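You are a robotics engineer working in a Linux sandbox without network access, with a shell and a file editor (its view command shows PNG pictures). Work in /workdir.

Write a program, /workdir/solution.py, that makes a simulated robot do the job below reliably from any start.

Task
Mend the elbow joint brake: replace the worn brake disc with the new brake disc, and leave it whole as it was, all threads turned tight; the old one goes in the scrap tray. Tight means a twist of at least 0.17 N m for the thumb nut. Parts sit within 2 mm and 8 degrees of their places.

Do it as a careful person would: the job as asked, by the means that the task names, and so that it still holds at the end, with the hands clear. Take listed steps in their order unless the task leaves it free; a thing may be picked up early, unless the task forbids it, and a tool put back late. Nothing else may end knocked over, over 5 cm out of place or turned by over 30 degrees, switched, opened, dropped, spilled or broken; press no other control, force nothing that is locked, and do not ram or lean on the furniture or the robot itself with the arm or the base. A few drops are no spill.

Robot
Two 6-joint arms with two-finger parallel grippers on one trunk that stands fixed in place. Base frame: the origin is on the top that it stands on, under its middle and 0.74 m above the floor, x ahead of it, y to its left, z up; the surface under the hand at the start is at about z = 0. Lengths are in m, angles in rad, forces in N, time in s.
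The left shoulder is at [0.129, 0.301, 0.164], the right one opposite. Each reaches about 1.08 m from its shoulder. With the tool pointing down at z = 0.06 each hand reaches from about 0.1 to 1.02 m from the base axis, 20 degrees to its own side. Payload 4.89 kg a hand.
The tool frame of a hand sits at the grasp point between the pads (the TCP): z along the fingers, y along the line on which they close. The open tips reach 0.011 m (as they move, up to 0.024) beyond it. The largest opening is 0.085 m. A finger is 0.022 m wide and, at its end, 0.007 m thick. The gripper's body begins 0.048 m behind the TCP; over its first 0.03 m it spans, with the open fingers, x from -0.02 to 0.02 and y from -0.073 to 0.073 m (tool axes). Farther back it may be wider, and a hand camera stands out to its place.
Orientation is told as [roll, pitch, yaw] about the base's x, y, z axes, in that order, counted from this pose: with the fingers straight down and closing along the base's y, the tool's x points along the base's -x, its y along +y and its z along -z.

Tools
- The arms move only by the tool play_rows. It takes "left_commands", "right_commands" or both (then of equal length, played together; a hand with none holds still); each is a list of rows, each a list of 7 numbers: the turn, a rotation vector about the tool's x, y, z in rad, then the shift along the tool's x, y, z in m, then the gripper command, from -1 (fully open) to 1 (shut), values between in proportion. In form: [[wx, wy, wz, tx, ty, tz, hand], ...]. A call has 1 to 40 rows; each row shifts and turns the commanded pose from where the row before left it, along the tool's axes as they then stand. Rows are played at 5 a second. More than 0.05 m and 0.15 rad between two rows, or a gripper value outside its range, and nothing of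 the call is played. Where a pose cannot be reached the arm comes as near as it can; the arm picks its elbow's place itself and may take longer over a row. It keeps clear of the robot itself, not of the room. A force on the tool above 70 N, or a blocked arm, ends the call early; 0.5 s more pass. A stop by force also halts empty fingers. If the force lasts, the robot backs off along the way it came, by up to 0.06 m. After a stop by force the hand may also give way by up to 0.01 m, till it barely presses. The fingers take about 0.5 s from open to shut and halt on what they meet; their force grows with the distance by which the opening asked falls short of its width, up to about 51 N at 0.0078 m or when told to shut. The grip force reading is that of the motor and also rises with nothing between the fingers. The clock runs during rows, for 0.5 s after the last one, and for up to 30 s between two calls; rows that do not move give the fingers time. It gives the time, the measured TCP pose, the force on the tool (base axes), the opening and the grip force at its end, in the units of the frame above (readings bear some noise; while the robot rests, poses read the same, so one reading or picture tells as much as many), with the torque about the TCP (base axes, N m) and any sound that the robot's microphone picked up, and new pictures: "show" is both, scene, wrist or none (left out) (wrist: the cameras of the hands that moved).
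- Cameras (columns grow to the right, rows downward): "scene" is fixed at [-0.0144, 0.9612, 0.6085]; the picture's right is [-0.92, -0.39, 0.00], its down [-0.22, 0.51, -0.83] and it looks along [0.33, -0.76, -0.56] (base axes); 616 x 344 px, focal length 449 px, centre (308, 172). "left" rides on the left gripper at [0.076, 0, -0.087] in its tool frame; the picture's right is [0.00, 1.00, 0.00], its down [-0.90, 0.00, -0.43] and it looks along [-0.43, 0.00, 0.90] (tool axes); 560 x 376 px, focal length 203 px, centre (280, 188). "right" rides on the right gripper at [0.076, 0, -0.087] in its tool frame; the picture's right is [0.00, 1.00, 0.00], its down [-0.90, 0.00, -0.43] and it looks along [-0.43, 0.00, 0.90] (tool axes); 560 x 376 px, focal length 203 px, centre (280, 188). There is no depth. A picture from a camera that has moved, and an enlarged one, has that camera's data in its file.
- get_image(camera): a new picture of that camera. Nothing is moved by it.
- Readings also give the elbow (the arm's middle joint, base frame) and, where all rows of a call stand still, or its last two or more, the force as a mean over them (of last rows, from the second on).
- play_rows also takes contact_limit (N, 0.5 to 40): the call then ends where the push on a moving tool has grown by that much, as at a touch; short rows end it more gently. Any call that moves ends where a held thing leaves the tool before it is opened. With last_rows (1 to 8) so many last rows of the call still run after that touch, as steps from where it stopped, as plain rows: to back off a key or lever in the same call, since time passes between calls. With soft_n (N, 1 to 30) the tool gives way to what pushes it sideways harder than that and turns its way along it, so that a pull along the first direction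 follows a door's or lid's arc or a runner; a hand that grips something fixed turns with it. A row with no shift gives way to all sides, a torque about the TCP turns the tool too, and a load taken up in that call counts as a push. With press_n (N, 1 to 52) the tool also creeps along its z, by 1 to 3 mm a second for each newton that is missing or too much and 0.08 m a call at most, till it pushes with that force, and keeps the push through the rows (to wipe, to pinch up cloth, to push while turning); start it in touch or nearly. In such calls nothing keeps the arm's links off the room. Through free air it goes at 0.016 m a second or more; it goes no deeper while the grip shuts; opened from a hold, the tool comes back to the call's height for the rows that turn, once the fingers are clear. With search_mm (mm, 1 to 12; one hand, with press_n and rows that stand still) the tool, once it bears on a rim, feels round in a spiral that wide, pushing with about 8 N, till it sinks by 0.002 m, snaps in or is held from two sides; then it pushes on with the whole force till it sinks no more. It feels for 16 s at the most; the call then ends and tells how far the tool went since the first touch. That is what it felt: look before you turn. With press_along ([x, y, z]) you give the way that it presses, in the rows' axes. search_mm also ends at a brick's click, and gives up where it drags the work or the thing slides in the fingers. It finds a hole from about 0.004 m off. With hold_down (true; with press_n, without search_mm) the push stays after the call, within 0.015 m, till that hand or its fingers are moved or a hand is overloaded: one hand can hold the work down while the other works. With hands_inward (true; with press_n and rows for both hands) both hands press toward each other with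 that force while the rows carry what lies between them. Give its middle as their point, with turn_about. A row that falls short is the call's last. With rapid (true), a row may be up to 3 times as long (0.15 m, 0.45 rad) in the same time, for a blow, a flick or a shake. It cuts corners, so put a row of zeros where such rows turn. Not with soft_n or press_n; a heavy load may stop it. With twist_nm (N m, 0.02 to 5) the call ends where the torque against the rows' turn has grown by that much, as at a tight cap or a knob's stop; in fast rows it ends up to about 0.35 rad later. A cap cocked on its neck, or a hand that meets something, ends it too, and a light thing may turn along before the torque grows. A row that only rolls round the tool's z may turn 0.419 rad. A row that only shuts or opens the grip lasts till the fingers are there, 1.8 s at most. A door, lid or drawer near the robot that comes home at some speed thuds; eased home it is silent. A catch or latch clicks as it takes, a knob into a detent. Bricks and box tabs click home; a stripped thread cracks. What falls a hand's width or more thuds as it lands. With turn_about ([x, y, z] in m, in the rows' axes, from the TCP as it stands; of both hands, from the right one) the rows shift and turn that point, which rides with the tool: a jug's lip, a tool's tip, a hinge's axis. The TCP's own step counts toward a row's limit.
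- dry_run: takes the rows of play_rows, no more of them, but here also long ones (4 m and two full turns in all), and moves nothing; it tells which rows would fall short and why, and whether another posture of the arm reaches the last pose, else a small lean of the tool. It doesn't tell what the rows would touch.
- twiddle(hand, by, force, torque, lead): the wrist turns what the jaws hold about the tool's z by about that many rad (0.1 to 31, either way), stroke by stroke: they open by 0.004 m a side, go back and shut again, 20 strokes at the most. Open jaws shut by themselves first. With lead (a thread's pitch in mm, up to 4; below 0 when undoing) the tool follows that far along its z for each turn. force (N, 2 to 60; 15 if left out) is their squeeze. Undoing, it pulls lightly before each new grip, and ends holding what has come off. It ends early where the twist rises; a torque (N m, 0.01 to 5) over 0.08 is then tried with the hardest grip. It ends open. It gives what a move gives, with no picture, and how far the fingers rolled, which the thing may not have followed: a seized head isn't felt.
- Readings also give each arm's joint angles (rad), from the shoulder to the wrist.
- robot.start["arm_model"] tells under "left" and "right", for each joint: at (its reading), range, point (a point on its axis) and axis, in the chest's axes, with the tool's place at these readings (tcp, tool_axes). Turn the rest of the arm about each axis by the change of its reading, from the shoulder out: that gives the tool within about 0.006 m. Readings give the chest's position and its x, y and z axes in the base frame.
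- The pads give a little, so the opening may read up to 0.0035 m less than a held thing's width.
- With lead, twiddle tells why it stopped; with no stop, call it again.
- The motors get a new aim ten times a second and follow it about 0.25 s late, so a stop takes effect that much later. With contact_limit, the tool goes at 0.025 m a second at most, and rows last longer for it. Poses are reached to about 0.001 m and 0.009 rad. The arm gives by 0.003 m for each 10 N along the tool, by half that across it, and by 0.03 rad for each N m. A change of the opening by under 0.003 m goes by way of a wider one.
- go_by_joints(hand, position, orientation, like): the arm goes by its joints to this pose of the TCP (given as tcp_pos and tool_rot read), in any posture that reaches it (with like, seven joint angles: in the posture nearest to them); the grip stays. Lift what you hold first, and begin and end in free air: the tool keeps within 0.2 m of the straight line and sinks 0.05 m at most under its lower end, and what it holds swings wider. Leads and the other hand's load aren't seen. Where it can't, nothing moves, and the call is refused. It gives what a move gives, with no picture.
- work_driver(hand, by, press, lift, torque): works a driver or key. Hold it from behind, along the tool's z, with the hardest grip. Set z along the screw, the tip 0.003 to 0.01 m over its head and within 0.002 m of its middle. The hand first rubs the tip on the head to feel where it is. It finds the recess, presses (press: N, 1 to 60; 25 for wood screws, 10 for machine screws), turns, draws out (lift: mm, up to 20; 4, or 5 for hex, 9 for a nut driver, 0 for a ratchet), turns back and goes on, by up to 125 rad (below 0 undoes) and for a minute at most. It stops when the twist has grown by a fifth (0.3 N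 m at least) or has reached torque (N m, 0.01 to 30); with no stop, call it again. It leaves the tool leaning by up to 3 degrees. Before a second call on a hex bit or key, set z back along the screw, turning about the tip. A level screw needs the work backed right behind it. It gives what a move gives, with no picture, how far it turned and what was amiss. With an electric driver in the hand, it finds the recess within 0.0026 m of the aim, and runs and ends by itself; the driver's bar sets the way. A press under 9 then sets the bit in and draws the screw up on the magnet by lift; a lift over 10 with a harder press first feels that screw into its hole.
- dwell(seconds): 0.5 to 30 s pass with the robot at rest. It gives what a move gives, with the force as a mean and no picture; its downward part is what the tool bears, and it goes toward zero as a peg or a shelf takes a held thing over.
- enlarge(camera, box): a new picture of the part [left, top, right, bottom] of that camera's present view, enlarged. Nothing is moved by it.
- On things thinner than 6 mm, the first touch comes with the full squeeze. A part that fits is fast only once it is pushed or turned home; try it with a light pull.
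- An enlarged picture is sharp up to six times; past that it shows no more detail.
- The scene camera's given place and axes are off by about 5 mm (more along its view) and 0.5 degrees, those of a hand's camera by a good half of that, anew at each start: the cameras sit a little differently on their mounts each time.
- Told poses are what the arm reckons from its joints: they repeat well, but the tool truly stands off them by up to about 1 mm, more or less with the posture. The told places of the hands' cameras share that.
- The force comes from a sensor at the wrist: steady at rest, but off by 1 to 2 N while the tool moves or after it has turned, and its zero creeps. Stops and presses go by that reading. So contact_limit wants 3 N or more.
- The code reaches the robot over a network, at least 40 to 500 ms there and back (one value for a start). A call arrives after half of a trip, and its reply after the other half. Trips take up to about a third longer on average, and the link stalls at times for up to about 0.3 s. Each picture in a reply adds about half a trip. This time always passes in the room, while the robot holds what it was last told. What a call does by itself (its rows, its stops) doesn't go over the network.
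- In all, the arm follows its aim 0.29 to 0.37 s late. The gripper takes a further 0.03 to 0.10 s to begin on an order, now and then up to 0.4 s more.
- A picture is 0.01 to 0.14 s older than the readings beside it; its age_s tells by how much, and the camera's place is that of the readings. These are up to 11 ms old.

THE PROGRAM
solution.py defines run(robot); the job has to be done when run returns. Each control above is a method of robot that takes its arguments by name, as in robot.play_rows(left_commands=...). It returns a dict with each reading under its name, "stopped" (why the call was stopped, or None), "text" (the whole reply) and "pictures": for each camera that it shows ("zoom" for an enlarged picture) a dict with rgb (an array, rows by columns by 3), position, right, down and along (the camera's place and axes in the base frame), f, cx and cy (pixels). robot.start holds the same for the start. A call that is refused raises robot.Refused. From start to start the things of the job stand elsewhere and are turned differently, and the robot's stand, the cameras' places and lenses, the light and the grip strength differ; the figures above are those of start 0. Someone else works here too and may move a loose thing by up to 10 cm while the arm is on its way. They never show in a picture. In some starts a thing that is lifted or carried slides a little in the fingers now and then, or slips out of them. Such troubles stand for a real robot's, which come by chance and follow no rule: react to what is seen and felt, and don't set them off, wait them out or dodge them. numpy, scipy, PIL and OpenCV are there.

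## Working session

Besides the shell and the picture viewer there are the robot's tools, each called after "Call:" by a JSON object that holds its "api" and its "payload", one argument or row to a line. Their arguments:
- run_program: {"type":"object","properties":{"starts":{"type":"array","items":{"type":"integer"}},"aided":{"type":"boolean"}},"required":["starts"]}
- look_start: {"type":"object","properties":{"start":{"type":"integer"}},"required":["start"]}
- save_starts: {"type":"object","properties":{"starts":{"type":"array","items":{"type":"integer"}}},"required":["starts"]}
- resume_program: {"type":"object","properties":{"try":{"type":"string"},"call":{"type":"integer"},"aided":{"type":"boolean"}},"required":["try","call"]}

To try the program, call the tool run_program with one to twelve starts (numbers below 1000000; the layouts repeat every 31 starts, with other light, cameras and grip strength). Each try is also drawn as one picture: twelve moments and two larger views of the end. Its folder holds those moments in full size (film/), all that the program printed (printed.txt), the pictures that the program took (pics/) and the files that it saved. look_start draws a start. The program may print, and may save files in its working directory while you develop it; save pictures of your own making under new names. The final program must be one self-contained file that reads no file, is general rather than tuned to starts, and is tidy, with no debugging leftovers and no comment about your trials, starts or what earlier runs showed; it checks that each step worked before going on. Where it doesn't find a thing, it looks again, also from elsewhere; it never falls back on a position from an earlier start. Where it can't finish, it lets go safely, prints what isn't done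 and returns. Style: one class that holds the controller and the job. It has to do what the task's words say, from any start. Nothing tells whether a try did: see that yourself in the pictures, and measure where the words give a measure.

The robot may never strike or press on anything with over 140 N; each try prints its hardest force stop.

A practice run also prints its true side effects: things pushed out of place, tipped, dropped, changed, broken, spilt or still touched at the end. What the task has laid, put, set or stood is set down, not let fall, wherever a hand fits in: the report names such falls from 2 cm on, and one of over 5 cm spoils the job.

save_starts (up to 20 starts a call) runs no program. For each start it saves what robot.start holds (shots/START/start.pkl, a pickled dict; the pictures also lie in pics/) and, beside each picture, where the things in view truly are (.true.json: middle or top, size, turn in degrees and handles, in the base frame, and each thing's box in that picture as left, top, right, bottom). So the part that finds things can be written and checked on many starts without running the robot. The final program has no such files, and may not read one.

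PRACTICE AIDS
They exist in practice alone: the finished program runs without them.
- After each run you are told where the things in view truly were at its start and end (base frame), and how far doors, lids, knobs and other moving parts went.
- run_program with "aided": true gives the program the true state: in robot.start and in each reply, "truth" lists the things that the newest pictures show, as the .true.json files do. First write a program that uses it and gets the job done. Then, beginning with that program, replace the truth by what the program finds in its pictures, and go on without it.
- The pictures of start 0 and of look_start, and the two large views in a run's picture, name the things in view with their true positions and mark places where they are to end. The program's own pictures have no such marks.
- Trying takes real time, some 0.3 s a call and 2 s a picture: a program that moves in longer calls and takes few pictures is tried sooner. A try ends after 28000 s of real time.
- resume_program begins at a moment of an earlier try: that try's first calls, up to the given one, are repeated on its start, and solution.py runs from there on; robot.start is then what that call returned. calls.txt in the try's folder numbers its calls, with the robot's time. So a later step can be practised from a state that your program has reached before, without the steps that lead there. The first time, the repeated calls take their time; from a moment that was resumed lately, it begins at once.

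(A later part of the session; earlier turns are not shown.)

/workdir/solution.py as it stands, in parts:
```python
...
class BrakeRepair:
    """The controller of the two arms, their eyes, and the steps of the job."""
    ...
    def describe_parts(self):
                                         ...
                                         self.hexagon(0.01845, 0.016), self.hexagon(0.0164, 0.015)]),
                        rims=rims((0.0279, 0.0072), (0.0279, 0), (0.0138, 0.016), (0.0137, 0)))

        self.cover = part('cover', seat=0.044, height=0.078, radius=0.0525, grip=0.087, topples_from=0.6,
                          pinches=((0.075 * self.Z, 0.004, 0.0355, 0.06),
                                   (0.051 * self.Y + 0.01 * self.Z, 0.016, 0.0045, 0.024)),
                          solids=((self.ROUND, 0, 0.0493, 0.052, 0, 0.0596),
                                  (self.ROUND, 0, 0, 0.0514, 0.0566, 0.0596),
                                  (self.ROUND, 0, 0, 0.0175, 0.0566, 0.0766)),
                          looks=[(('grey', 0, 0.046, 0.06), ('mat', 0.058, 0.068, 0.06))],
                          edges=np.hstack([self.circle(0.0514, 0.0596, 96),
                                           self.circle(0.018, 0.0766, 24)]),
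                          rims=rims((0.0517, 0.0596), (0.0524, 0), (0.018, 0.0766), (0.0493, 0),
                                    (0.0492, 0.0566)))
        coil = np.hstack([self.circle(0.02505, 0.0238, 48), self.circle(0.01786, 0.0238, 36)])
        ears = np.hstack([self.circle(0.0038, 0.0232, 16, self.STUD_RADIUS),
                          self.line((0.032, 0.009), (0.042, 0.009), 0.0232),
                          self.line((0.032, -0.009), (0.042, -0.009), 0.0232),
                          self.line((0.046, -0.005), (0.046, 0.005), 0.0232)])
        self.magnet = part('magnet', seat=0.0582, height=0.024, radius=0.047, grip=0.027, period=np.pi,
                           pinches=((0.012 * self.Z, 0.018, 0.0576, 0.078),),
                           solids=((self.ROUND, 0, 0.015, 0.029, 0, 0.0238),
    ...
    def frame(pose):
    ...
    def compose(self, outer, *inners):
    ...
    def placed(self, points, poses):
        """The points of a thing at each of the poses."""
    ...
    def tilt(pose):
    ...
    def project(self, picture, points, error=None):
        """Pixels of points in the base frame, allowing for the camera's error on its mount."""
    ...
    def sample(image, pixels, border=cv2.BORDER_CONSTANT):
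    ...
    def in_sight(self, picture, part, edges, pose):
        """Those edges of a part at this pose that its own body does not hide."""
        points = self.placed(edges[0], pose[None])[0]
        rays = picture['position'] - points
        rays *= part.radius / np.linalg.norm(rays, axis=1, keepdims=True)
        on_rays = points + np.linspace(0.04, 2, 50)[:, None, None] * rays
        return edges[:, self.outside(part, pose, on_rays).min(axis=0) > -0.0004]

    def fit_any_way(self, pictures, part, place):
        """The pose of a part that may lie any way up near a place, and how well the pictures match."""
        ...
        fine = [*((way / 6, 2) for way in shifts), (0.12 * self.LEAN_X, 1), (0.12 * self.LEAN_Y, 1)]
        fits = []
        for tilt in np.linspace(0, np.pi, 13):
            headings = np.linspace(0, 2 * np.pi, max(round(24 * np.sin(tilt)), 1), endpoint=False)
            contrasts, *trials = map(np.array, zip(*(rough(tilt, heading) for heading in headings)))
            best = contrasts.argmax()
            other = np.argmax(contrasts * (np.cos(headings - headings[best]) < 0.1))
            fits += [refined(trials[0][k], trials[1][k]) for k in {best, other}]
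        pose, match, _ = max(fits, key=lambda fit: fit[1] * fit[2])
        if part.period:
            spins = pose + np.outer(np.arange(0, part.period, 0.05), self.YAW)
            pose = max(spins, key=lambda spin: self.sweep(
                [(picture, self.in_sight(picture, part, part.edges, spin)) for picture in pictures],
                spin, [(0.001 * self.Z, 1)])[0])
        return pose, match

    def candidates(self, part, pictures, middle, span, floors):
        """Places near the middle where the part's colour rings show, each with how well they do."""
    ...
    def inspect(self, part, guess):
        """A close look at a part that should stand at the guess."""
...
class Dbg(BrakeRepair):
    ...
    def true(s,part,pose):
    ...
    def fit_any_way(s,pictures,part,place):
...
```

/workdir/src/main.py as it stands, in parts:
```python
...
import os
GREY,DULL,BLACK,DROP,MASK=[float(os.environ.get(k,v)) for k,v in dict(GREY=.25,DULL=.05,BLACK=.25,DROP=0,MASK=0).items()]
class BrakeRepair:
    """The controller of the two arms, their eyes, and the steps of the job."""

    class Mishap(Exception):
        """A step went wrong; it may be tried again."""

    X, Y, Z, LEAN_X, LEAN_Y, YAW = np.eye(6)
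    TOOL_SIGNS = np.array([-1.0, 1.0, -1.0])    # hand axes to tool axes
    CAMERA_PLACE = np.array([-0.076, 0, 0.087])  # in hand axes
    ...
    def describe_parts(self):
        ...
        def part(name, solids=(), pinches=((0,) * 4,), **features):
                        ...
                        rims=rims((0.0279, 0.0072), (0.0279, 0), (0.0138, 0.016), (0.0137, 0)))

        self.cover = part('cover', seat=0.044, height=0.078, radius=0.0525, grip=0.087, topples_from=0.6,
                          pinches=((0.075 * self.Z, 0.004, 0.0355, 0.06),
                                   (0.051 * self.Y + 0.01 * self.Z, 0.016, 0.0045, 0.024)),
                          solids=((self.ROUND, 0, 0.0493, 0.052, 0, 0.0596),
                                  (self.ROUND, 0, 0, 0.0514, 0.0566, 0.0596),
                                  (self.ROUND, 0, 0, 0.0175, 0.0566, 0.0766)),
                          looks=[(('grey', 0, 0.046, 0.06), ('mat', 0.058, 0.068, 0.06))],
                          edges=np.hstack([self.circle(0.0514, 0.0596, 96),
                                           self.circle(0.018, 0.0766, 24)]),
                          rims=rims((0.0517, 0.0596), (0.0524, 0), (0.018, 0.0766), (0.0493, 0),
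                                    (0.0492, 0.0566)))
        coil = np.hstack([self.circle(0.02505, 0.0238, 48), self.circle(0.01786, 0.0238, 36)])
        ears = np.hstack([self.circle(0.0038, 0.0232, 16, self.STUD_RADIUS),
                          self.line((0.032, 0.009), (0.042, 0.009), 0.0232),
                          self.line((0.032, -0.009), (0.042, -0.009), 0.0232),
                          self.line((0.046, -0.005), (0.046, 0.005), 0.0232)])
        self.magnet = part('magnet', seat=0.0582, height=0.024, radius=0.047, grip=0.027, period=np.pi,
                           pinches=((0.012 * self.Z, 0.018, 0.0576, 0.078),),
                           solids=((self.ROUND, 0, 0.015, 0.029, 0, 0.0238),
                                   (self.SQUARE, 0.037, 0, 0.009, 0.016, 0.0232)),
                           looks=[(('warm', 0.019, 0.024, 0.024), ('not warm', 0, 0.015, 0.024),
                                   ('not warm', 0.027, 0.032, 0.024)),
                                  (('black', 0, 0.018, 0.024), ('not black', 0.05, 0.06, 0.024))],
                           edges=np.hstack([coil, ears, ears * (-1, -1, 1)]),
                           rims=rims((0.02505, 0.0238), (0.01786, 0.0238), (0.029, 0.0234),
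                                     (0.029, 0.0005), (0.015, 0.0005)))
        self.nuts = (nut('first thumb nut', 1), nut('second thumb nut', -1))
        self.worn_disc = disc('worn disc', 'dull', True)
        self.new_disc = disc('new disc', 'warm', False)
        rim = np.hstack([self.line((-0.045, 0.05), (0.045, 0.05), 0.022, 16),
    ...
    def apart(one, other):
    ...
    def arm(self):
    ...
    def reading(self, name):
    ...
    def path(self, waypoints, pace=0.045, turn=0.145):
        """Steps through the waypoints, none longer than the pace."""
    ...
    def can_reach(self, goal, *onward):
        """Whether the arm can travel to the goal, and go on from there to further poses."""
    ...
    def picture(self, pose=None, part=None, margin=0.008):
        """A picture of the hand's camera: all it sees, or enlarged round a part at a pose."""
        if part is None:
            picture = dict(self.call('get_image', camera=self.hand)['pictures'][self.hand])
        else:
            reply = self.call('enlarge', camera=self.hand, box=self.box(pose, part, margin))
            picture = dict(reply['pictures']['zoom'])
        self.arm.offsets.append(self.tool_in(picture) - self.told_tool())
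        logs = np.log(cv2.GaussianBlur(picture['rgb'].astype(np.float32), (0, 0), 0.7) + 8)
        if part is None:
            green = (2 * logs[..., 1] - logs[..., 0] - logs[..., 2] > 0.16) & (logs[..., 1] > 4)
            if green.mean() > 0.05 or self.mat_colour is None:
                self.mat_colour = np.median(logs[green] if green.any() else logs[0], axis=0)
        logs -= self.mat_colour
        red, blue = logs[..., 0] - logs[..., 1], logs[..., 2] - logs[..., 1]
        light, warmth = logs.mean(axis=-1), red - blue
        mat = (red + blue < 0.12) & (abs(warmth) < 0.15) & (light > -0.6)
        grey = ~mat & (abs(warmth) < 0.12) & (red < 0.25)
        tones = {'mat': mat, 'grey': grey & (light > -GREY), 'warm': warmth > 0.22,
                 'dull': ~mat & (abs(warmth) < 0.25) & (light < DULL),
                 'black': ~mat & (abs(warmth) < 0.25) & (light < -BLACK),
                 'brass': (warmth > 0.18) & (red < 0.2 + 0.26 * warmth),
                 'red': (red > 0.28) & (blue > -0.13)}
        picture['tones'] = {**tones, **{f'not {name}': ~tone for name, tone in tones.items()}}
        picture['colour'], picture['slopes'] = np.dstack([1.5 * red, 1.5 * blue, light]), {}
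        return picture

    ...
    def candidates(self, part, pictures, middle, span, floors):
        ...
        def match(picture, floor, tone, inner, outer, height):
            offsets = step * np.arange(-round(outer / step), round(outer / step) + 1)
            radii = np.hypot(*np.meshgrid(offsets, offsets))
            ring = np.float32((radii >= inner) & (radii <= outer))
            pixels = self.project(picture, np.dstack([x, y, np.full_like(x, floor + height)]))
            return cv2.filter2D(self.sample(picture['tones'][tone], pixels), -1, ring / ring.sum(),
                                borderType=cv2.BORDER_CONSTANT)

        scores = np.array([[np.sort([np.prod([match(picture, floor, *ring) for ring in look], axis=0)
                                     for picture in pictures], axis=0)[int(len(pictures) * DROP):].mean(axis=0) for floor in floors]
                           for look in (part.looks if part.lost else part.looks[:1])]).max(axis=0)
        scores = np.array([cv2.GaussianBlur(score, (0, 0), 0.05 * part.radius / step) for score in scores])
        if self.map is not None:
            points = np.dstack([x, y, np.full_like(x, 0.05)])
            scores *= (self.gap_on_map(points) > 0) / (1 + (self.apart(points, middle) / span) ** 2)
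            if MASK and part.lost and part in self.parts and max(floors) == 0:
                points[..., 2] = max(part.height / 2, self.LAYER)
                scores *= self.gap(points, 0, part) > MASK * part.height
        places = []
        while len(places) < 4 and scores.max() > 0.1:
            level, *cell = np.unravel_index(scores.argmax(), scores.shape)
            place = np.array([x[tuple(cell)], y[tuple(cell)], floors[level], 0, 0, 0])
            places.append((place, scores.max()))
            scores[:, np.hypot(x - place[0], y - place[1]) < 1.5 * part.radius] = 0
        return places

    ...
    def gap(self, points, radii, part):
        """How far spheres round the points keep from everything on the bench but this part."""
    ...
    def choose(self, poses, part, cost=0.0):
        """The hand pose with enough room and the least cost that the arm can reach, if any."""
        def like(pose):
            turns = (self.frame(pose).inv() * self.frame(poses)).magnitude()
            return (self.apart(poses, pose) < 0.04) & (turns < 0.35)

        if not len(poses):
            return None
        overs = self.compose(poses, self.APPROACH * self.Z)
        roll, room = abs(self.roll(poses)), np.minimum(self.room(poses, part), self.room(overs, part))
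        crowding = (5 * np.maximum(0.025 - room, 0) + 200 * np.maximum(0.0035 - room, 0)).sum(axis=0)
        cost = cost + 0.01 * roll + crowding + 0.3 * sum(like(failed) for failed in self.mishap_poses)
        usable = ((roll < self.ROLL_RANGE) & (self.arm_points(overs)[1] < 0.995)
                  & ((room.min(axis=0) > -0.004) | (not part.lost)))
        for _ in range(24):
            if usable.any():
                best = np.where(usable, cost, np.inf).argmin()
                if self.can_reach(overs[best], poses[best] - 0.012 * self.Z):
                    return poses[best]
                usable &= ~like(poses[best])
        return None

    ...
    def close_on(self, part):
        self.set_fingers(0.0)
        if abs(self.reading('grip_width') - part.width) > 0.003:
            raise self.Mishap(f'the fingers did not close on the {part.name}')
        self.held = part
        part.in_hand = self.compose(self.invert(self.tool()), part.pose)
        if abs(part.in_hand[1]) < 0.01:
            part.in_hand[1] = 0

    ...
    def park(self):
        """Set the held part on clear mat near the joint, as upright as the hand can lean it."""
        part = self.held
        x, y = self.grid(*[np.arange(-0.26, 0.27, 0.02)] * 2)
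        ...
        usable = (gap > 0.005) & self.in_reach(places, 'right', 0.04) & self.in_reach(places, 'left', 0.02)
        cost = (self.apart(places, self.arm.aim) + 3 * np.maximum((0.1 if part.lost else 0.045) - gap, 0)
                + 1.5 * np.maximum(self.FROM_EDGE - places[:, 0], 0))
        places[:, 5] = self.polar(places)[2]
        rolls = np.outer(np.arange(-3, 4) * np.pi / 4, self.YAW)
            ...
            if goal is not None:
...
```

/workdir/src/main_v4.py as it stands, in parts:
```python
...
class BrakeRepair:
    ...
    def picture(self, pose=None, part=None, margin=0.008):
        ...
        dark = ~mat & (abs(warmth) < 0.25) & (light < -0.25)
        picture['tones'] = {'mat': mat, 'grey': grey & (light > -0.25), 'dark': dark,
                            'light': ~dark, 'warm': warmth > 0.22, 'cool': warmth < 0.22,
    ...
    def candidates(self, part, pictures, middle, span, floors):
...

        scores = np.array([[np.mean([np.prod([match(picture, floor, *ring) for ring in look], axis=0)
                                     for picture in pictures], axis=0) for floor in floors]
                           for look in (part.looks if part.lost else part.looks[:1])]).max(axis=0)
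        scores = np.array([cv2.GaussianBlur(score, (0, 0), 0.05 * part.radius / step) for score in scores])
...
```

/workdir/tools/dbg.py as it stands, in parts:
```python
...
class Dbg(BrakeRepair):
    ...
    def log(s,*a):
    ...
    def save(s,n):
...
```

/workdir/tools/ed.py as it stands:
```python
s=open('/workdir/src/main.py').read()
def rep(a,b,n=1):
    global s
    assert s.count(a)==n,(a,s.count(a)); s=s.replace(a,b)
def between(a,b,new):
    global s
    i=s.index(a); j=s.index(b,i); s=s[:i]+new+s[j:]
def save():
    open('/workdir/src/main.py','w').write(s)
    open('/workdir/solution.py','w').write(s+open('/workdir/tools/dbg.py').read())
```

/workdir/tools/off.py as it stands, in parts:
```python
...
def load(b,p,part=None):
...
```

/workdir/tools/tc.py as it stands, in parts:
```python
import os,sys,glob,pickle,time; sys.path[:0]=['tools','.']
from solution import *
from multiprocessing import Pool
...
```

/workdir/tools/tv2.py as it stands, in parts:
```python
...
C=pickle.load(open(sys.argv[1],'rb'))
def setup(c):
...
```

View /workdir/v/pp.png

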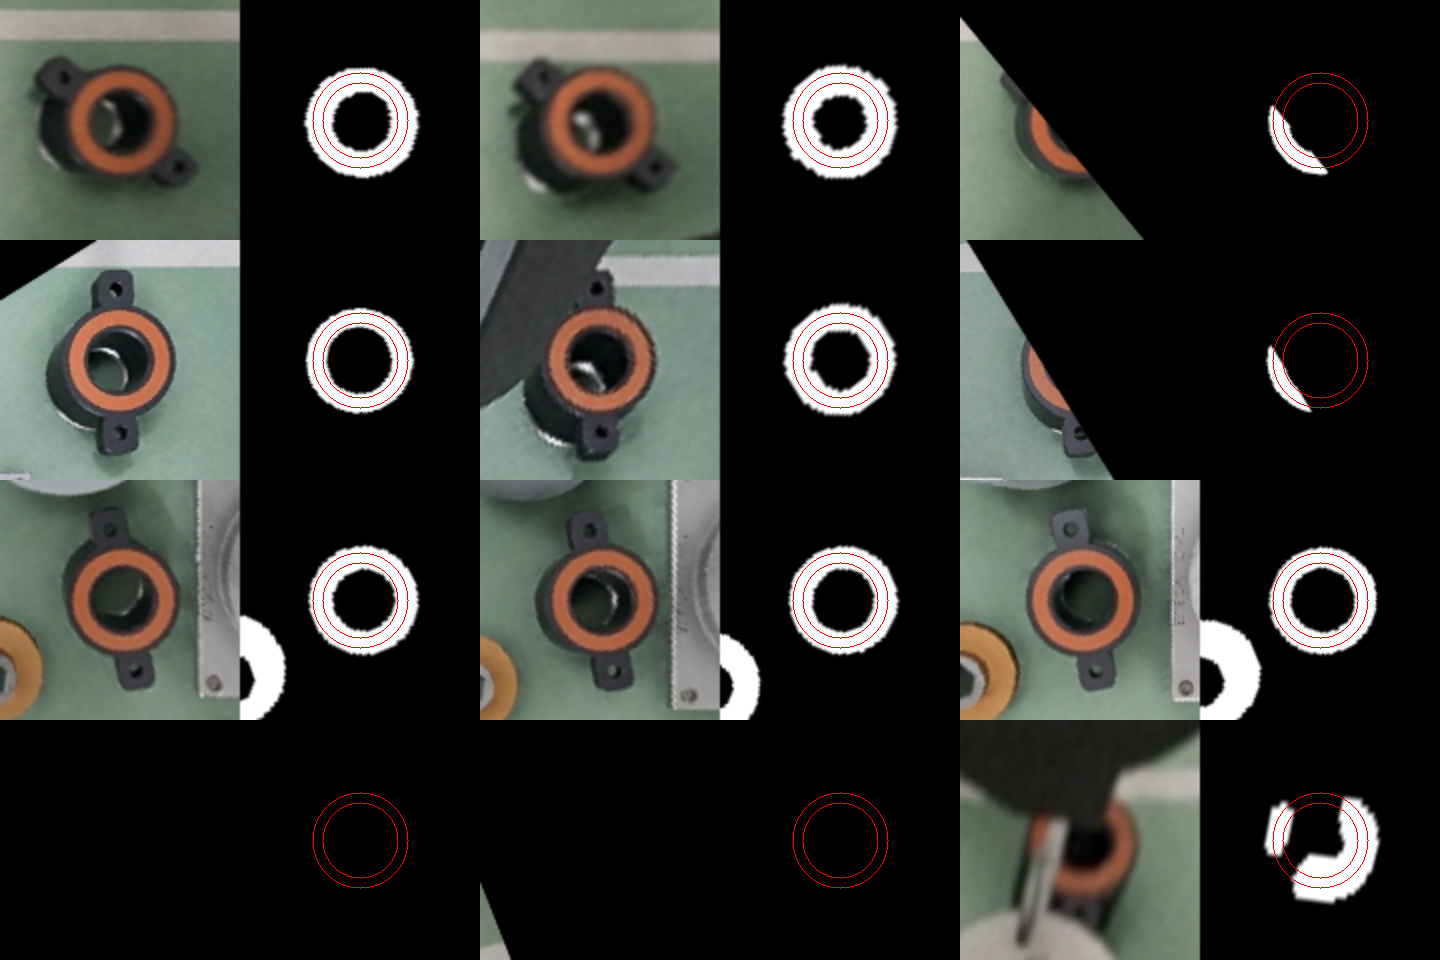

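```bash
cd /workdir && python - <<'EOF'
import sys; sys.path.insert(0,'tools'); from ed import *
rep("('not warm', 0, 0.015, 0.024)","('not warm', 0, 0.013, 0.024)")
rep("('not warm', 0.027, 0.032, 0.024)","('not warm', 0.030, 0.036, 0.024)")
rep("('warm', 0.019, 0.024, 0.024)","('warm', 0.019, 0.0235, 0.024)")
save()
EOF
export OMP_NUM_THREADS=1 SHOW=0 MASK=.35 GREY=.6 BLACK=.5 DULL=0; python tools/tc.py | grep -v cover\ \ t; python tools/tc3.py 022_start11_236;  python tools/tc2.py 022_start11_553 022_start11_610 022_start11_673 022_start6_43 022_start6_100 022_start6_163 025_start6_165 022_start15_44
```

```text
022_start10_233  k0 magnet t180 z 12 dj 142 rank 1 [0.49, 0.48, 0.45, 0.44, 0.28] 0.7s
022_start10_278  k1 magnet t180 z 12 dj 142 rank 1 [0.4, 0.38, 0.36, 0.22, 0.18] 0.9s
022_start11_236  k0 magnet t  0 z 12 dj 109 rank 4 [0.66, 0.59, 0.52, 0.38, 0.36] 0.7s
022_start12_272  k0 magnet t  0 z 12 dj 126 rank 9 [0.46, 0.45, 0.38, 0.29, 0.17] 0.7s
022_start15_324  k0 magnet t  0 z 12 dj 156 rank 1 [0.56, 0.52, 0.46, 0.36, 0.26] 0.7s
022_start17_245  k0 magnet t  0 z 12 dj 295 rank 9 [0.5, 0.42, 0.29, 0.29, 0.23] 0.7s
024_start12_248  k1 magnet t  0 z 12 dj 238 rank 1 [0.41, 0.34, 0.28, 0.24, 0.23] 1.0s
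024_start12_299  k2 magnet t  0 z 12 dj 238 rank 3 [0.38, 0.35, 0.24, 0.21, 0.21] 0.7s
024_start14_284  k0 magnet t180 z 12 dj 189 rank 1 [0.74, 0.43, 0.4, 0.34] 0.7s
025_start2_718   k2 n disc t180 z 12 dj 267 rank 9 [0.28, 0.24, 0.23, 0.2, 0.19] 0.5s
nut [51, 0, 0, 0, 0] | magnet [32, 5, 0, 1, 3] | cover [48, 2, 1, 0, 10] | new disc [17, 0, 0, 0, 0] | worn disc [21, 0, 0, 0, 1]
022_start11_236 magnet [0.216 0.235 0.012] joint [0.324 0.225]
    [0.21  0.193 0.   ] 0.66 new disc 0.038 map [0.055 0.063 0.063] False
    [0.152 0.275 0.   ] 0.59 new disc 0.071 map [0.08 0.08 0.08] False
    [0.318 0.219 0.02 ] 0.52 worn disc 0.008 map [0.05 0.05 0.05] False
    [0.348 0.281 0.   ] 0.38 worn disc 0.061 map [0.05 0.05 0.05] False
    [0.222 0.263 0.   ] 0.36 new disc 0.035 map [0.045 0.058 0.058] False
    [0.356 0.279 0.06 ] 0.2 worn disc 0.063 map [0.05 0.05 0.05] False
    [0.378 0.181 0.08 ] 0.1 worn disc 0.07 map [0.05 0.05 0.05] False
022_start11_553 cover [-0.022  0.291  0.041] map gap [0.02197266] mid [0.304 0.214]
022_start11_610 cover [-0.022  0.292  0.04 ] map gap [0.02197266] mid [0.303 0.215]
022_start11_673 cover [-0.022  0.293  0.039] map gap [0.02497864] mid [0.303 0.215]
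022_start6_43 cover [0.131 0.085 0.039] map gap [0.10888672] mid [0.228 0.252]
022_start6_100 cover [0.131 0.085 0.039] map gap [0.10888672] mid [0.208 0.25 ]
022_start6_163 cover [0.131 0.085 0.039] map gap [0.10888672] mid [0.208 0.25 ]
025_start6_165 cover [0.062 0.256 0.039] map gap [0.08001709] mid [0.197 0.243]
022_start15_44 cover [0.026 0.219 0.053] map gap [0.07000732] mid [0.229 0.219]
```

View /workdir/v/pp.png

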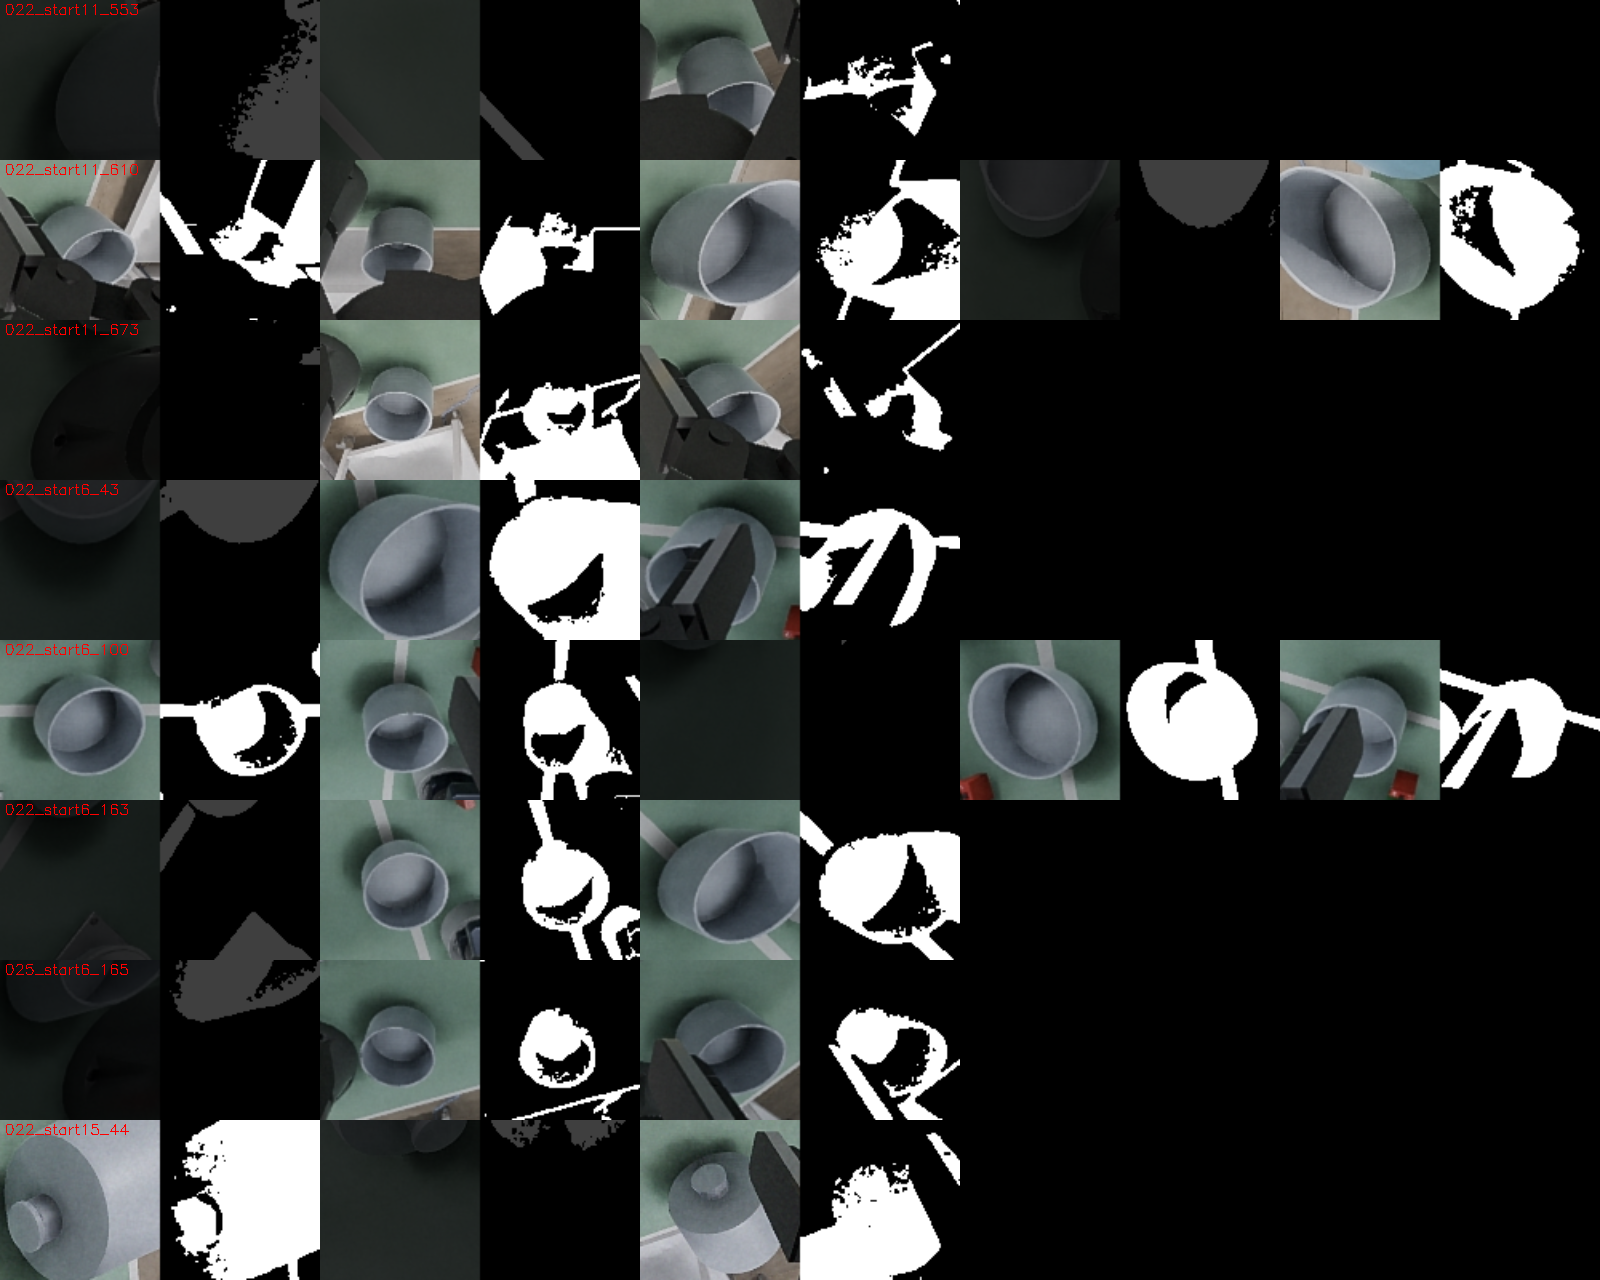

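```bash
cd /workdir && python - <<'EOF'
import sys; sys.path.insert(0,'tools'); from ed import *
rep("looks=[(('grey', 0, 0.046, 0.06), ('mat', 0.058, 0.068, 0.06))],","""looks=[(('grey', 0, 0.046, 0.06), ('mat', 0.058, 0.068, 0.06)),
                                 (('not mat', 0, 0.046, CH), ('not warm', 0, 0.046, CH), ('mat', CR, CR + 0.015, CH))],""")
rep("scores *= self.gap(points, 0, part) > MASK * part.height","scores *= np.where(self.gap(points, 0, part) > MASK * part.height, 1, SOFT)")
rep("GREY,DULL,BLACK,DROP,MASK=","GREY,DULL,BLACK,DROP,MASK,CH,CR,SOFT=")
rep("DROP=0,MASK=0)","DROP=0,MASK=0,CH=.05,CR=.07,SOFT=.5)")
save()
EOF
export OMP_NUM_THREADS=1 SHOW=9 MASK=.35 GREY=.25 BLACK=.5 DULL=0; for e in "CH=.05 CR=.07" "CH=.06 CR=.065" "CH=.06 CR=.075 SOFT=.3" "CH=.05 CR=.08 MASK=.45"; do echo $e; env $e python tools/tc.py; done
```

```text
CH=.05 CR=.07
nut [51, 0, 0, 0, 0] | magnet [32, 5, 0, 1, 3] | cover [45, 7, 2, 2, 5] | new disc [17, 0, 0, 0, 0] | worn disc [21, 0, 0, 0, 1]
CH=.06 CR=.065
nut [51, 0, 0, 0, 0] | magnet [32, 5, 0, 1, 3] | cover [42, 9, 1, 3, 6] | new disc [17, 0, 0, 0, 0] | worn disc [21, 0, 0, 0, 1]
CH=.06 CR=.075 SOFT=.3
nut [51, 0, 0, 0, 0] | magnet [32, 5, 0, 1, 3] | cover [49, 4, 1, 2, 5] | new disc [17, 0, 0, 0, 0] | worn disc [21, 0, 0, 0, 1]
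CH=.05 CR=.08 MASK=.45
nut [51, 0, 0, 0, 0] | magnet [32, 5, 0, 1, 3] | cover [49, 3, 3, 2, 4] | new disc [17, 0, 0, 0, 0] | worn disc [21, 0, 0, 0, 1]
```

```bash
cd /workdir && python - <<'EOF'
import sys; sys.path.insert(0,'tools'); from ed import *
import ed,re
between("import os\nGREY","class BrakeRepair:","")
rep("light > -GREY","light > -0.25"); rep("light < DULL","light < 0"); rep("light < -BLACK","light < -0.5")
rep("(('not mat', 0, 0.046, CH), ('not warm', 0, 0.046, CH), ('mat', CR, CR + 0.015, CH))],","""(('not mat', 0, 0.046, 0.055), ('not warm', 0, 0.046, 0.055),
                                  ('mat', 0.075, 0.09, 0.055))],""")
rep("""        scores = np.array([[np.sort([np.prod([match(picture, floor, *ring) for ring in look], axis=0)
                                     for picture in pictures], axis=0)[int(len(pictures) * DROP):].mean(axis=0) for floor in floors]
""","""        scores = np.array([[np.mean([np.prod([match(picture, floor, *ring) for ring in look], axis=0)
                                     for picture in pictures], axis=0) for floor in floors]
""")
rep("""            if MASK and part.lost and part in self.parts and max(floors) == 0:
                points[..., 2] = max(part.height / 2, self.LAYER)
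                scores *= np.where(self.gap(points, 0, part) > MASK * part.height, 1, SOFT)
""","""            if part.lost and not any(floors):
                points[..., 2] = max(part.height / 2, self.LAYER)
                scores *= np.where(self.gap(points, 0, part) > 0.4 * part.height, 1, 0.35)
""")
rep("""        tones = {'mat': mat, 'grey': grey & (light > -0.25), 'warm': warmth > 0.22,
                 'dull': ~mat & (abs(warmth) < 0.25) & (light < 0),
                 'black': ~mat & (abs(warmth) < 0.25) & (light < -0.5),
                 'brass': (warmth > 0.18) & (red < 0.2 + 0.26 * warmth),
                 'red': (red > 0.28) & (blue > -0.13)}
""","""        tones = {'mat': mat, 'warm': warmth > 0.22, 'dull': dull, 'black': dull & (light < -0.5),
                 'grey': ~mat & (abs(warmth) < 0.12) & (red < 0.25) & (light > -0.25),
                 'brass': (warmth > 0.18) & (red < 0.2 + 0.26 * warmth),
                 'red': (red > 0.28) & (blue > -0.13)}
""")
rep("        grey = ~mat & (abs(warmth) < 0.12) & (red < 0.25)\n","        dull = ~mat & (abs(warmth) < 0.25) & (light < 0)\n")
rep("""                if self.can_reach(overs[best], poses[best] - 0.012 * self.Z):
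                    return poses[best]
""","""                if all(self.can_reach(way[best], poses[best] - 0.012 * self.Z) for way in (overs, poses)):
                    return poses[best]
""")
save()
EOF
export OMP_NUM_THREADS=1; SHOW=9 python tools/tc.py; python tools/tv2.py v/true.pkl 44 45 46 47 51 52 71 116 133 137; python tools/mont.py v/pp.png 1 0.9 v/case44.png v/case52.png v/case47.png v/case137.png
```

```text
nut [51, 0, 0, 0, 0] | magnet [32, 5, 0, 1, 3] | cover [49, 4, 3, 0, 5] | new disc [17, 0, 0, 0, 0] | worn disc [21, 0, 0, 0, 1]
44 cover  t 90 got  99 e=[10, -2, 3] col 0.78 share 0.05 tone 0.99 25s BAD
45 cover  t 90 got  87 e=[19, -3, 0] col 0.77 share 0.06 tone 0.98 25s BAD
46 cover  t 90 got  91 e=[-1, 0, 0] col 0.80 share 0.05 tone 0.99 23s 
47 cover  t 90 got  90 e=[-1, 0, -1] col 0.79 share 0.06 tone 0.99 25s 
51 cover  t 90 got  90 e=[-1, -1, 0] col 0.64 share 0.04 tone 0.97 22s 
52 cover  t 90 got  86 e=[9, 18, 1] col 0.69 share 0.07 tone 0.93 22s BAD
71 cover  t 90 got  89 e=[1, -1, 0] col 0.60 share 0.13 tone 0.98 24s 
116 cover  t 90 got  89 e=[0, 0, 0] col 0.89 share 0.10 tone 1.00 22s 
133 cover  t 90 got  90 e=[0, 0, -1] col 0.76 share 0.12 tone 0.99 22s 
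137 cover  t 90 got  84 e=[0, 1, 1] col 0.85 share 0.05 tone 0.98 22s BAD
```

View /workdir/v/pp.png

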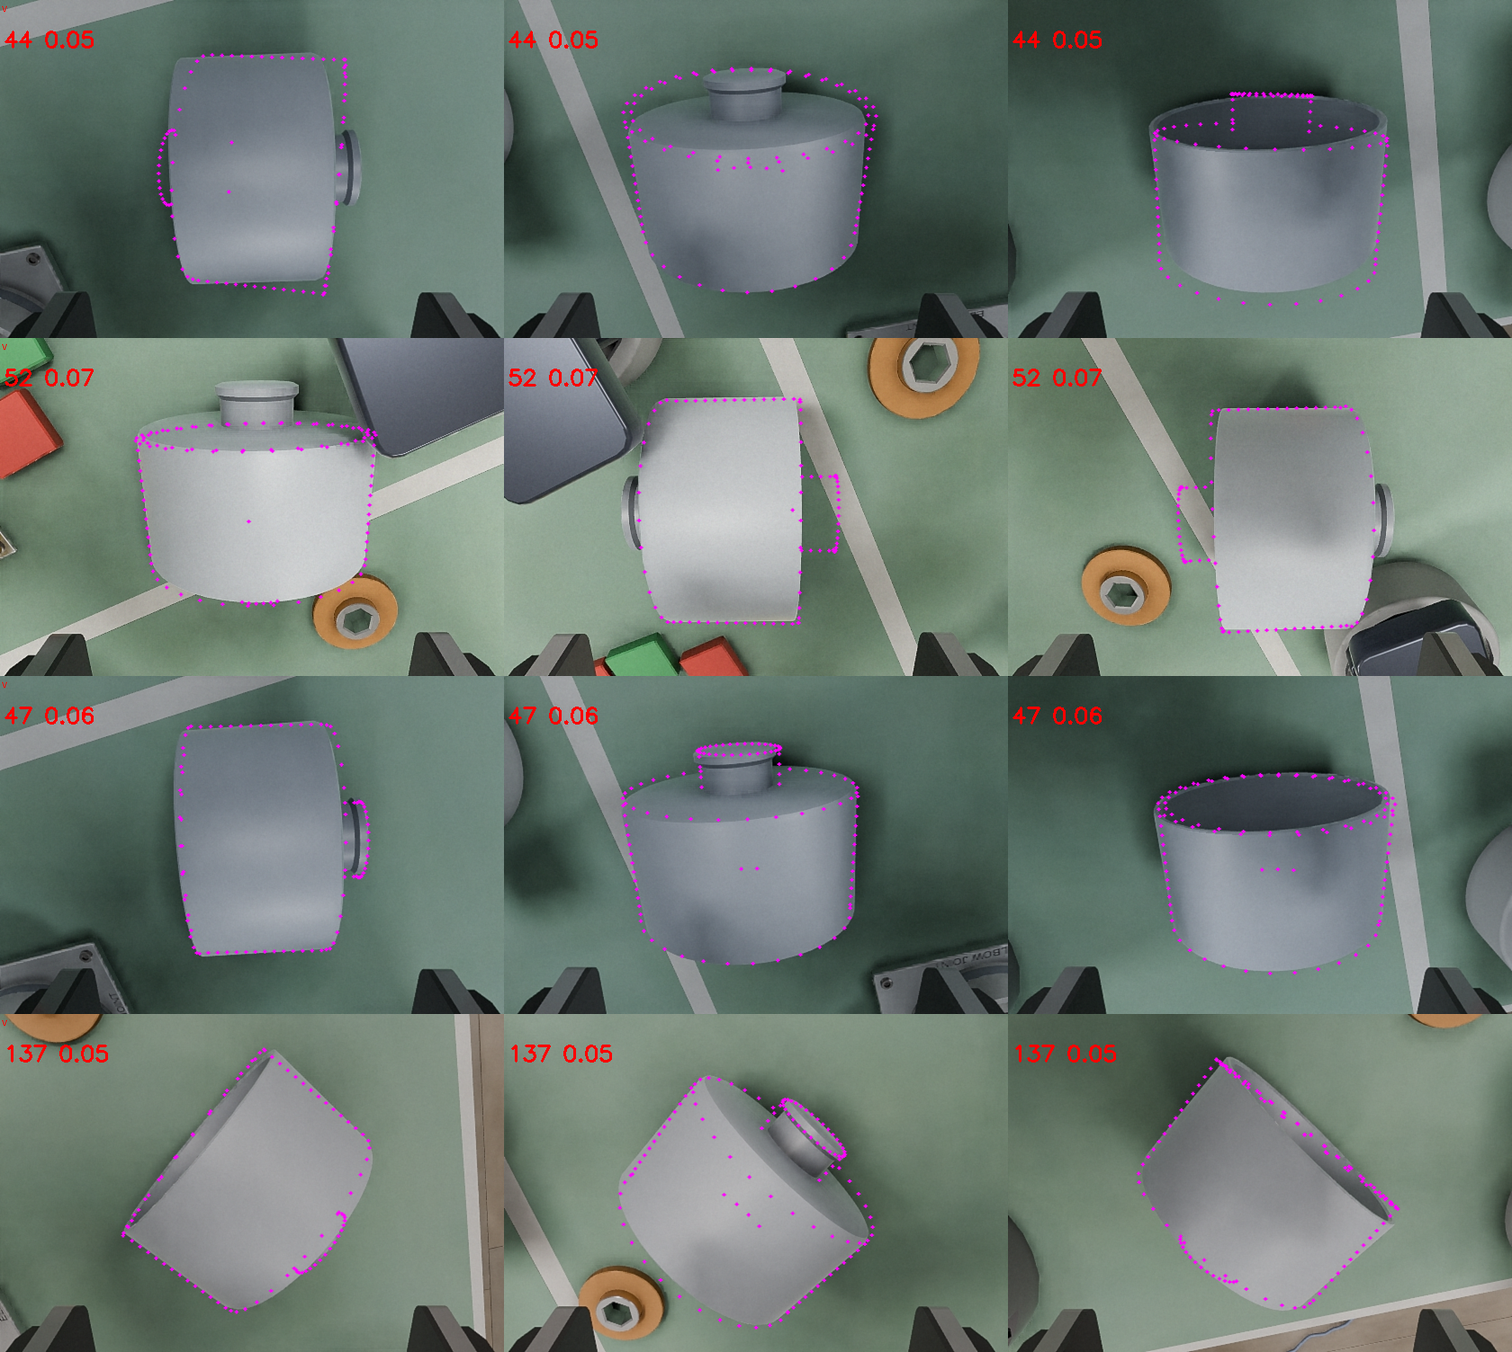

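```bash
cd /workdir && cat > /tmp/d2.py <<'EOF'
import sys; sys.argv=[sys.argv[0],'v/true.pkl']+sys.argv[1:]; sys.path[:0]=['tools','.']
from tv2 import *
import inspect,textwrap
src=textwrap.dedent(inspect.getsource(BrakeRepair.fit_any_way)).replace("    pose, match, _ = max(fits","    self.fits=fits\n    pose, match, _ = max(fits")
import solution; exec(src,solution.__dict__); BrakeRepair.fit_any_way=solution.fit_any_way
def two(k):
    c=C[k]; b,pics,part=setup(c); place=c['place']
    floors=np.arange(max(place[2]-.03,-.004),place[2]+.03,.003)
    cs=b.candidates(part,pics,place,part.radius+.04,floors); b.fit_any_way(pics,part,cs[0][0])
    o=[f"{k} start {np.round((cs[0][0][:3]+(0,0,part.height/2)-c['centre'])*1000).tolist()} truths {c['centre']}"]
    for pose,m,ct in sorted(b.fits,key=lambda f:-f[2])[:5]:
        mid=b.compose(pose,part.height/2*b.Z); ax=b.frame(pose).apply((0,0,1))
        o.append(f"   tilt {np.degrees(b.tilt(pose)):.0f} head {np.degrees(np.arctan2(ax[1],ax[0])):.0f} e={np.round((mid[:3]-c['centre'])*1000).tolist()} share {m/ct:.2f} contrast {ct:.3f}")
    return '\n'.join(o)
cv2.setNumThreads(1)
with Pool(2) as p:
    for l in p.imap(two,[int(a) for a in sys.argv[2:]]): print(l)
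EOF
OMP_NUM_THREADS=1 python /tmp/d2.py 44 45 52 137 46 51
```

```text
44 start [9.0, 3.0, -12.0] truths [0.056, 0.176, 0.053]
   tilt 90 head 165 e=[0.0, 1.0, -1.0] share 0.21 contrast 0.179
   tilt 99 head -14 e=[10.0, -2.0, 3.0] share 0.32 contrast 0.164
   tilt 99 head -11 e=[10.0, -3.0, 3.0] share 0.26 contrast 0.164
   tilt 102 head 162 e=[6.0, 0.0, -1.0] share 0.26 contrast 0.152
   tilt 78 head -12 e=[9.0, -3.0, 4.0] share 0.29 contrast 0.150
45 start [7.0, -1.0, 3.0] truths [0.062, 0.172, 0.053]
   tilt 87 head -12 e=[19.0, -3.0, -0.0] share 0.36 contrast 0.177
   tilt 100 head -11 e=[10.0, -2.0, 4.0] share 0.28 contrast 0.171
   tilt 91 head 165 e=[-1.0, -0.0, -0.0] share 0.26 contrast 0.168
   tilt 91 head -15 e=[16.0, -3.0, 1.0] share 0.27 contrast 0.158
   tilt 108 head 163 e=[5.0, 2.0, -4.0] share 0.00 contrast 0.154
52 start [7.0, 9.0, -6.0] truths [0.119, 0.023, 0.053]
   tilt 86 head 66 e=[9.0, 18.0, 1.0] share 0.37 contrast 0.180
   tilt 98 head -120 e=[1.0, 2.0, 1.0] share 0.28 contrast 0.163
   tilt 91 head -120 e=[0.0, -2.0, -0.0] share 0.28 contrast 0.162
   tilt 84 head 60 e=[9.0, 18.0, 0.0] share 0.25 contrast 0.144
   tilt 76 head -119 e=[2.0, 4.0, 4.0] share 0.00 contrast 0.141
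137 start [4.0, -4.0, -3.0] truths [0.072, 0.189, 0.053]
   tilt 89 head 120 e=[-1.0, 1.0, -0.0] share 0.27 contrast 0.171
   tilt 84 head 128 e=[-0.0, 1.0, 1.0] share 0.33 contrast 0.160
   tilt 93 head 128 e=[-1.0, 1.0, 0.0] share 0.19 contrast 0.150
   tilt 89 head -60 e=[10.0, -16.0, 0.0] share 0.23 contrast 0.144
   tilt 94 head -58 e=[2.0, -4.0, -0.0] share 0.29 contrast 0.140
46 start [7.0, -1.0, 3.0] truths [0.063, 0.177, 0.053]
   tilt 91 head 165 e=[-1.0, -0.0, 0.0] share 0.28 contrast 0.170
   tilt 99 head -10 e=[11.0, -2.0, 3.0] share 0.22 contrast 0.168
   tilt 91 head -15 e=[15.0, -3.0, 2.0] share 0.26 contrast 0.159
   tilt 107 head 163 e=[4.0, 1.0, -4.0] share 0.00 contrast 0.155
   tilt 78 head -14 e=[10.0, -2.0, 4.0] share 0.26 contrast 0.151
51 start [9.0, 10.0, -6.0] truths [0.107, 0.021, 0.053]
   tilt 100 head -120 e=[2.0, 6.0, -2.0] share 0.00 contrast 0.154
   tilt 82 head 66 e=[10.0, 21.0, 1.0] share 0.00 contrast 0.154
   tilt 90 head -120 e=[-1.0, -1.0, -0.0] share 0.27 contrast 0.145
   tilt 97 head 60 e=[5.0, 10.0, 2.0] share 0.24 contrast 0.142
   tilt 81 head -119 e=[-1.0, -1.0, 4.0] share 0.27 contrast 0.140
```

```bash
cd /workdir && python - <<'EOF'
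import pickle,numpy as np
C=pickle.load(open('v/true.pkl','rb'))
for k in (44,45,46,47,51,52,71,116,133,137):
    c=C[k]; P={p['n']:p for p in pickle.load(open(f"runs/{c['run']}/pics.pkl",'rb'))}
    print(k,c['run'],c['n'],[[ (t['centre'][:2],t['yaw']) for t in P[p['n']]['truth'] if 'cover' in t['name']] for p in c['pics']])
EOF
```

```text
44 025_start6 305 [[([0.056, 0.176], -101.0)], [([0.056, 0.176], -101.0)], [([0.056, 0.176], -101.0)]]
45 025_start6 926 [[([0.062, 0.172], -100.0)], [([0.062, 0.172], -100.0)], [([0.062, 0.172], -100.0)]]
46 025_start6 1135 [[([0.063, 0.177], -100.0)], [([0.063, 0.177], -100.0)], [([0.063, 0.177], -100.0)]]
47 025_start6 1340 [[([0.075, 0.159], -102.0)], [([0.075, 0.159], -102.0)], [([0.075, 0.159], -102.0)]]
51 025_start9 101 [[([0.107, 0.021], -24.0)], [([0.107, 0.021], -24.0)], [([0.107, 0.021], -24.0)]]
52 025_start9 311 [[([0.119, 0.023], -25.0)], [([0.119, 0.023], -25.0)], [([0.119, 0.023], -25.0)]]
71 022_start15 119 [[([0.026, 0.219], -89.0)], [([0.026, 0.219], -89.0)], [([0.026, 0.219], -89.0)]]
116 024_start19 105 [[([0.084, 0.168], 121.0)], [([0.084, 0.168], 121.0)], [([0.084, 0.168], 121.0)]]
133 024_start6 782 [[([0.113, 0.193], 29.0)], [([0.113, 0.193], 29.0)], [([0.113, 0.193], 29.0)]]
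137 024_start7 138 [[([0.072, 0.189], -147.0)], [([0.072, 0.189], -147.0)], [([0.072, 0.189], -147.0)]]
```

```bash
cd /workdir && python - <<'EOF'
import sys; sys.path.insert(0,'tools'); from ed import *
rep("""                                  (self.ROUND, 0, 0, 0.0175, 0.0566, 0.0766)),""","""                                  (self.ROUND, 0, 0, 0.015, 0.0566, 0.0766),
                                  (self.ROUND, 0, 0, 0.0177, 0.072, 0.0766)),""")
rep("""                                    (0.0492, 0.0566)))""","""                                    (0.0492, 0.0566), (0.018, 0.072)))""")
rep("np.linspace(0.04, 2, 50)","np.linspace(0.04, 2, 64)")
save()
EOF
cat > tools/dumpfits.py <<'EOF'
import sys; sys.path[:0]=['tools','.']
from tv2 import *
import inspect,textwrap
src=textwrap.dedent(inspect.getsource(BrakeRepair.fit_any_way)).replace("    pose, match, _ = max(fits","    self.fits=fits\n    pose, match, _ = max(fits")
import solution; exec(src,solution.__dict__); BrakeRepair.fit_any_way=solution.fit_any_way
def two(k):
    c=C[k]; b,pics,part=setup(c); place=c['place']
    floors=np.arange(max(place[2]-.03,-.004),place[2]+.03,.003)
    cs=b.candidates(part,pics,place,part.radius+.04,floors)
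    if not cs: return k,None
    b.fit_any_way(pics,part,cs[0][0]); out=[]
    for pose,m,ct in b.fits:
        mid=b.compose(pose,part.height/2*b.Z); m0=np.array([0,0,part.height/2]); d={}
        for f in(.8,.92):
            pts=b.placed(m0+f*(part.hull-m0),pose[None])
            for t in('mat',part.looks[-1][0][0]): d[f,t=='mat']=np.mean([b.sample(p['tones'][t],b.project(p,pts)) for p in pics])
        out.append(dict(pose=pose,share=m/ct,ct=ct,e=(mid[:3]-c['centre'])*1000,tilt=np.degrees(b.tilt(pose)),tones=d))
    return k,dict(name=c['name'],tilt=c['tilt'],col=cs[0][1],fits=out,run=c['run'],n=c['n'])
cv2.setNumThreads(1); R={}
with Pool(2) as p:
    for k,r in p.imap(two,[int(a) for a in sys.argv[3:]] or range(len(C))): R[k]=r; pickle.dump(R,open(sys.argv[2],'wb'))
EOF
python - <<'EOF'
import pickle,collections
for f in('true','all','c25'):
    C=pickle.load(open(f'/workdir/v/{f}.pkl','rb')); print(f,len(C),collections.Counter((c['name'].split()[-1],c['tilt']<0) for c in C))
EOF
cp solution.py /tmp/solution_frozen.py
```

```text
true 151 Counter({('nut', False): 48, ('disc', False): 40, ('cover', False): 34, ('magnet', False): 29})
all 194 Counter({('cover', True): 39, ('magnet', True): 31, ('disc', False): 28, ('nut', False): 26, ('nut', True): 21, ('cover', False): 21, ('magnet', False): 17, ('disc', True): 11})
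c25 108 Counter({('cover', True): 24, ('nut', False): 22, ('nut', True): 17, ('cover', False): 13, ('disc', False): 12, ('magnet', False): 12, ('disc', True): 7, ('magnet', True): 1})
```

```bash
cd /workdir && (OMP_NUM_THREADS=1 nohup python tools/dumpfits.py v/true.pkl v/d_true.pkl > /tmp/dump.log 2>&1 &) ; python - <<'EOF'
import re,glob,collections,numpy as np
W=collections.defaultdict(list)
for f in sorted(glob.glob('runs/02[0-5]*/log.txt')):
    L=open(f).read().split('\n'); step=''
    for i,l in enumerate(L):
        if l.startswith('STEP'): step=re.findall(r"'([^']*)'",l+"''")[0].split()[-1:] 
        if 'close_on/set_fingers' in l:
            w=float(re.search(r' w=([\d.]+)',l)[1]); m=re.search(r'PINCH.* w=([\d.]+)/([\d.]+)',L[i+1])
            W[(str(step),m[2] if m else 'up')].append(w)
for k,v in sorted(W.items()):
    v=np.sort(v); print(k,len(v),v[:4],np.median(v),v[-5:])
EOF
```

```text
("['cover']", '35.5') 13 [0. 0. 0. 0.] 0.0 [35.6 35.6 35.7 35.7 35.7]
("['cover']", '4.5') 6 [4.8 4.8 4.8 4.9] 4.85 [4.8 4.8 4.9 5.2 5.3]
("['cover']", 'up') 67 [35.1 35.1 35.1 35.2] 35.6 [35.7 35.7 35.7 35.7 36. ]
("['disc']", '28.1') 5 [27.6 27.9 28.  28. ] 28.0 [27.6 27.9 28.  28.  28.1]
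("['disc']", '56.0') 1 [55.6] 55.6 [55.6]
("['disc']", 'up') 75 [ 0.   0.   0.  27.6] 28.0 [28.1 28.1 28.1 28.1 28.1]
("['magnet']", '57.6') 8 [ 0.  57.5 57.6 57.6] 57.8 [57.6 58.  58.1 58.1 58.4]
("['magnet']", 'up') 69 [ 3.2 57.5 57.5 57.5] 57.7 [58.1 58.1 58.1 58.1 58.1]
("['nut']", '15.0') 1 [14.7] 14.7 [14.7]
("['nut']", '22.8') 65 [0. 0. 0. 0.] 22.8 [23.1 23.1 23.1 23.1 25.6]
("['nut']", 'up') 910 [22.7 22.7 22.7 22.7] 22.8 [23.1 23.2 23.2 23.2 23.2]
('[]', 'up') 22 [27.9 27.9 27.9 27.9] 28.0 [28.1 28.1 28.1 28.1 28.1]
```

```bash
cd /workdir && python - <<'EOF'
import sys; sys.path.insert(0,'tools'); from ed import *
rep("if abs(self.reading('grip_width') - part.width) > 0.003:","if abs(self.reading('grip_width') - part.width) > 0.0016:")
rep("""        cost = (self.apart(places, self.arm.aim) + 3 * np.maximum((0.1 if part.lost else 0.045) - gap, 0)
                + 1.5 * np.maximum(self.FROM_EDGE - places[:, 0], 0))
""","""        way = self.apart(places, self.arm.aim)
        across_joint = np.clip(way - self.apart(places, self.joint) - 0.01, 0, 0.03)
        cost = (way + 10 * across_joint + 3 * np.maximum((0.1 if part.lost else 0.045) - gap, 0)
                + 1.5 * np.maximum(self.FROM_EDGE - places[:, 0], 0))
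""")
open('/workdir/src/main.py','w').write(__import__('ed').s)
EOF
awk '{ if (length($0)>100) c++; if (length($0)>110) d++ } END {print c, d}' src/main.py; which black ruff flake8 pylint 2>/dev/null; cat /tmp/dump.log; python -c "
import pickle;print(len(pickle.load(open('/workdir/v/d_true.pkl','rb'))))"
```

```text
68 6Traceback (most recent call last):
  File "<string>", line 2, in <module>
    import pickle;print(len(pickle.load(open('/workdir/v/d_true.pkl','rb'))))
                                        ~~~~^^^^^^^^^^^^^^^^^^^^^^^^^^^^^^
FileNotFoundError: [Errno 2] No such file or directory: '/workdir/v/d_true.pkl'
```

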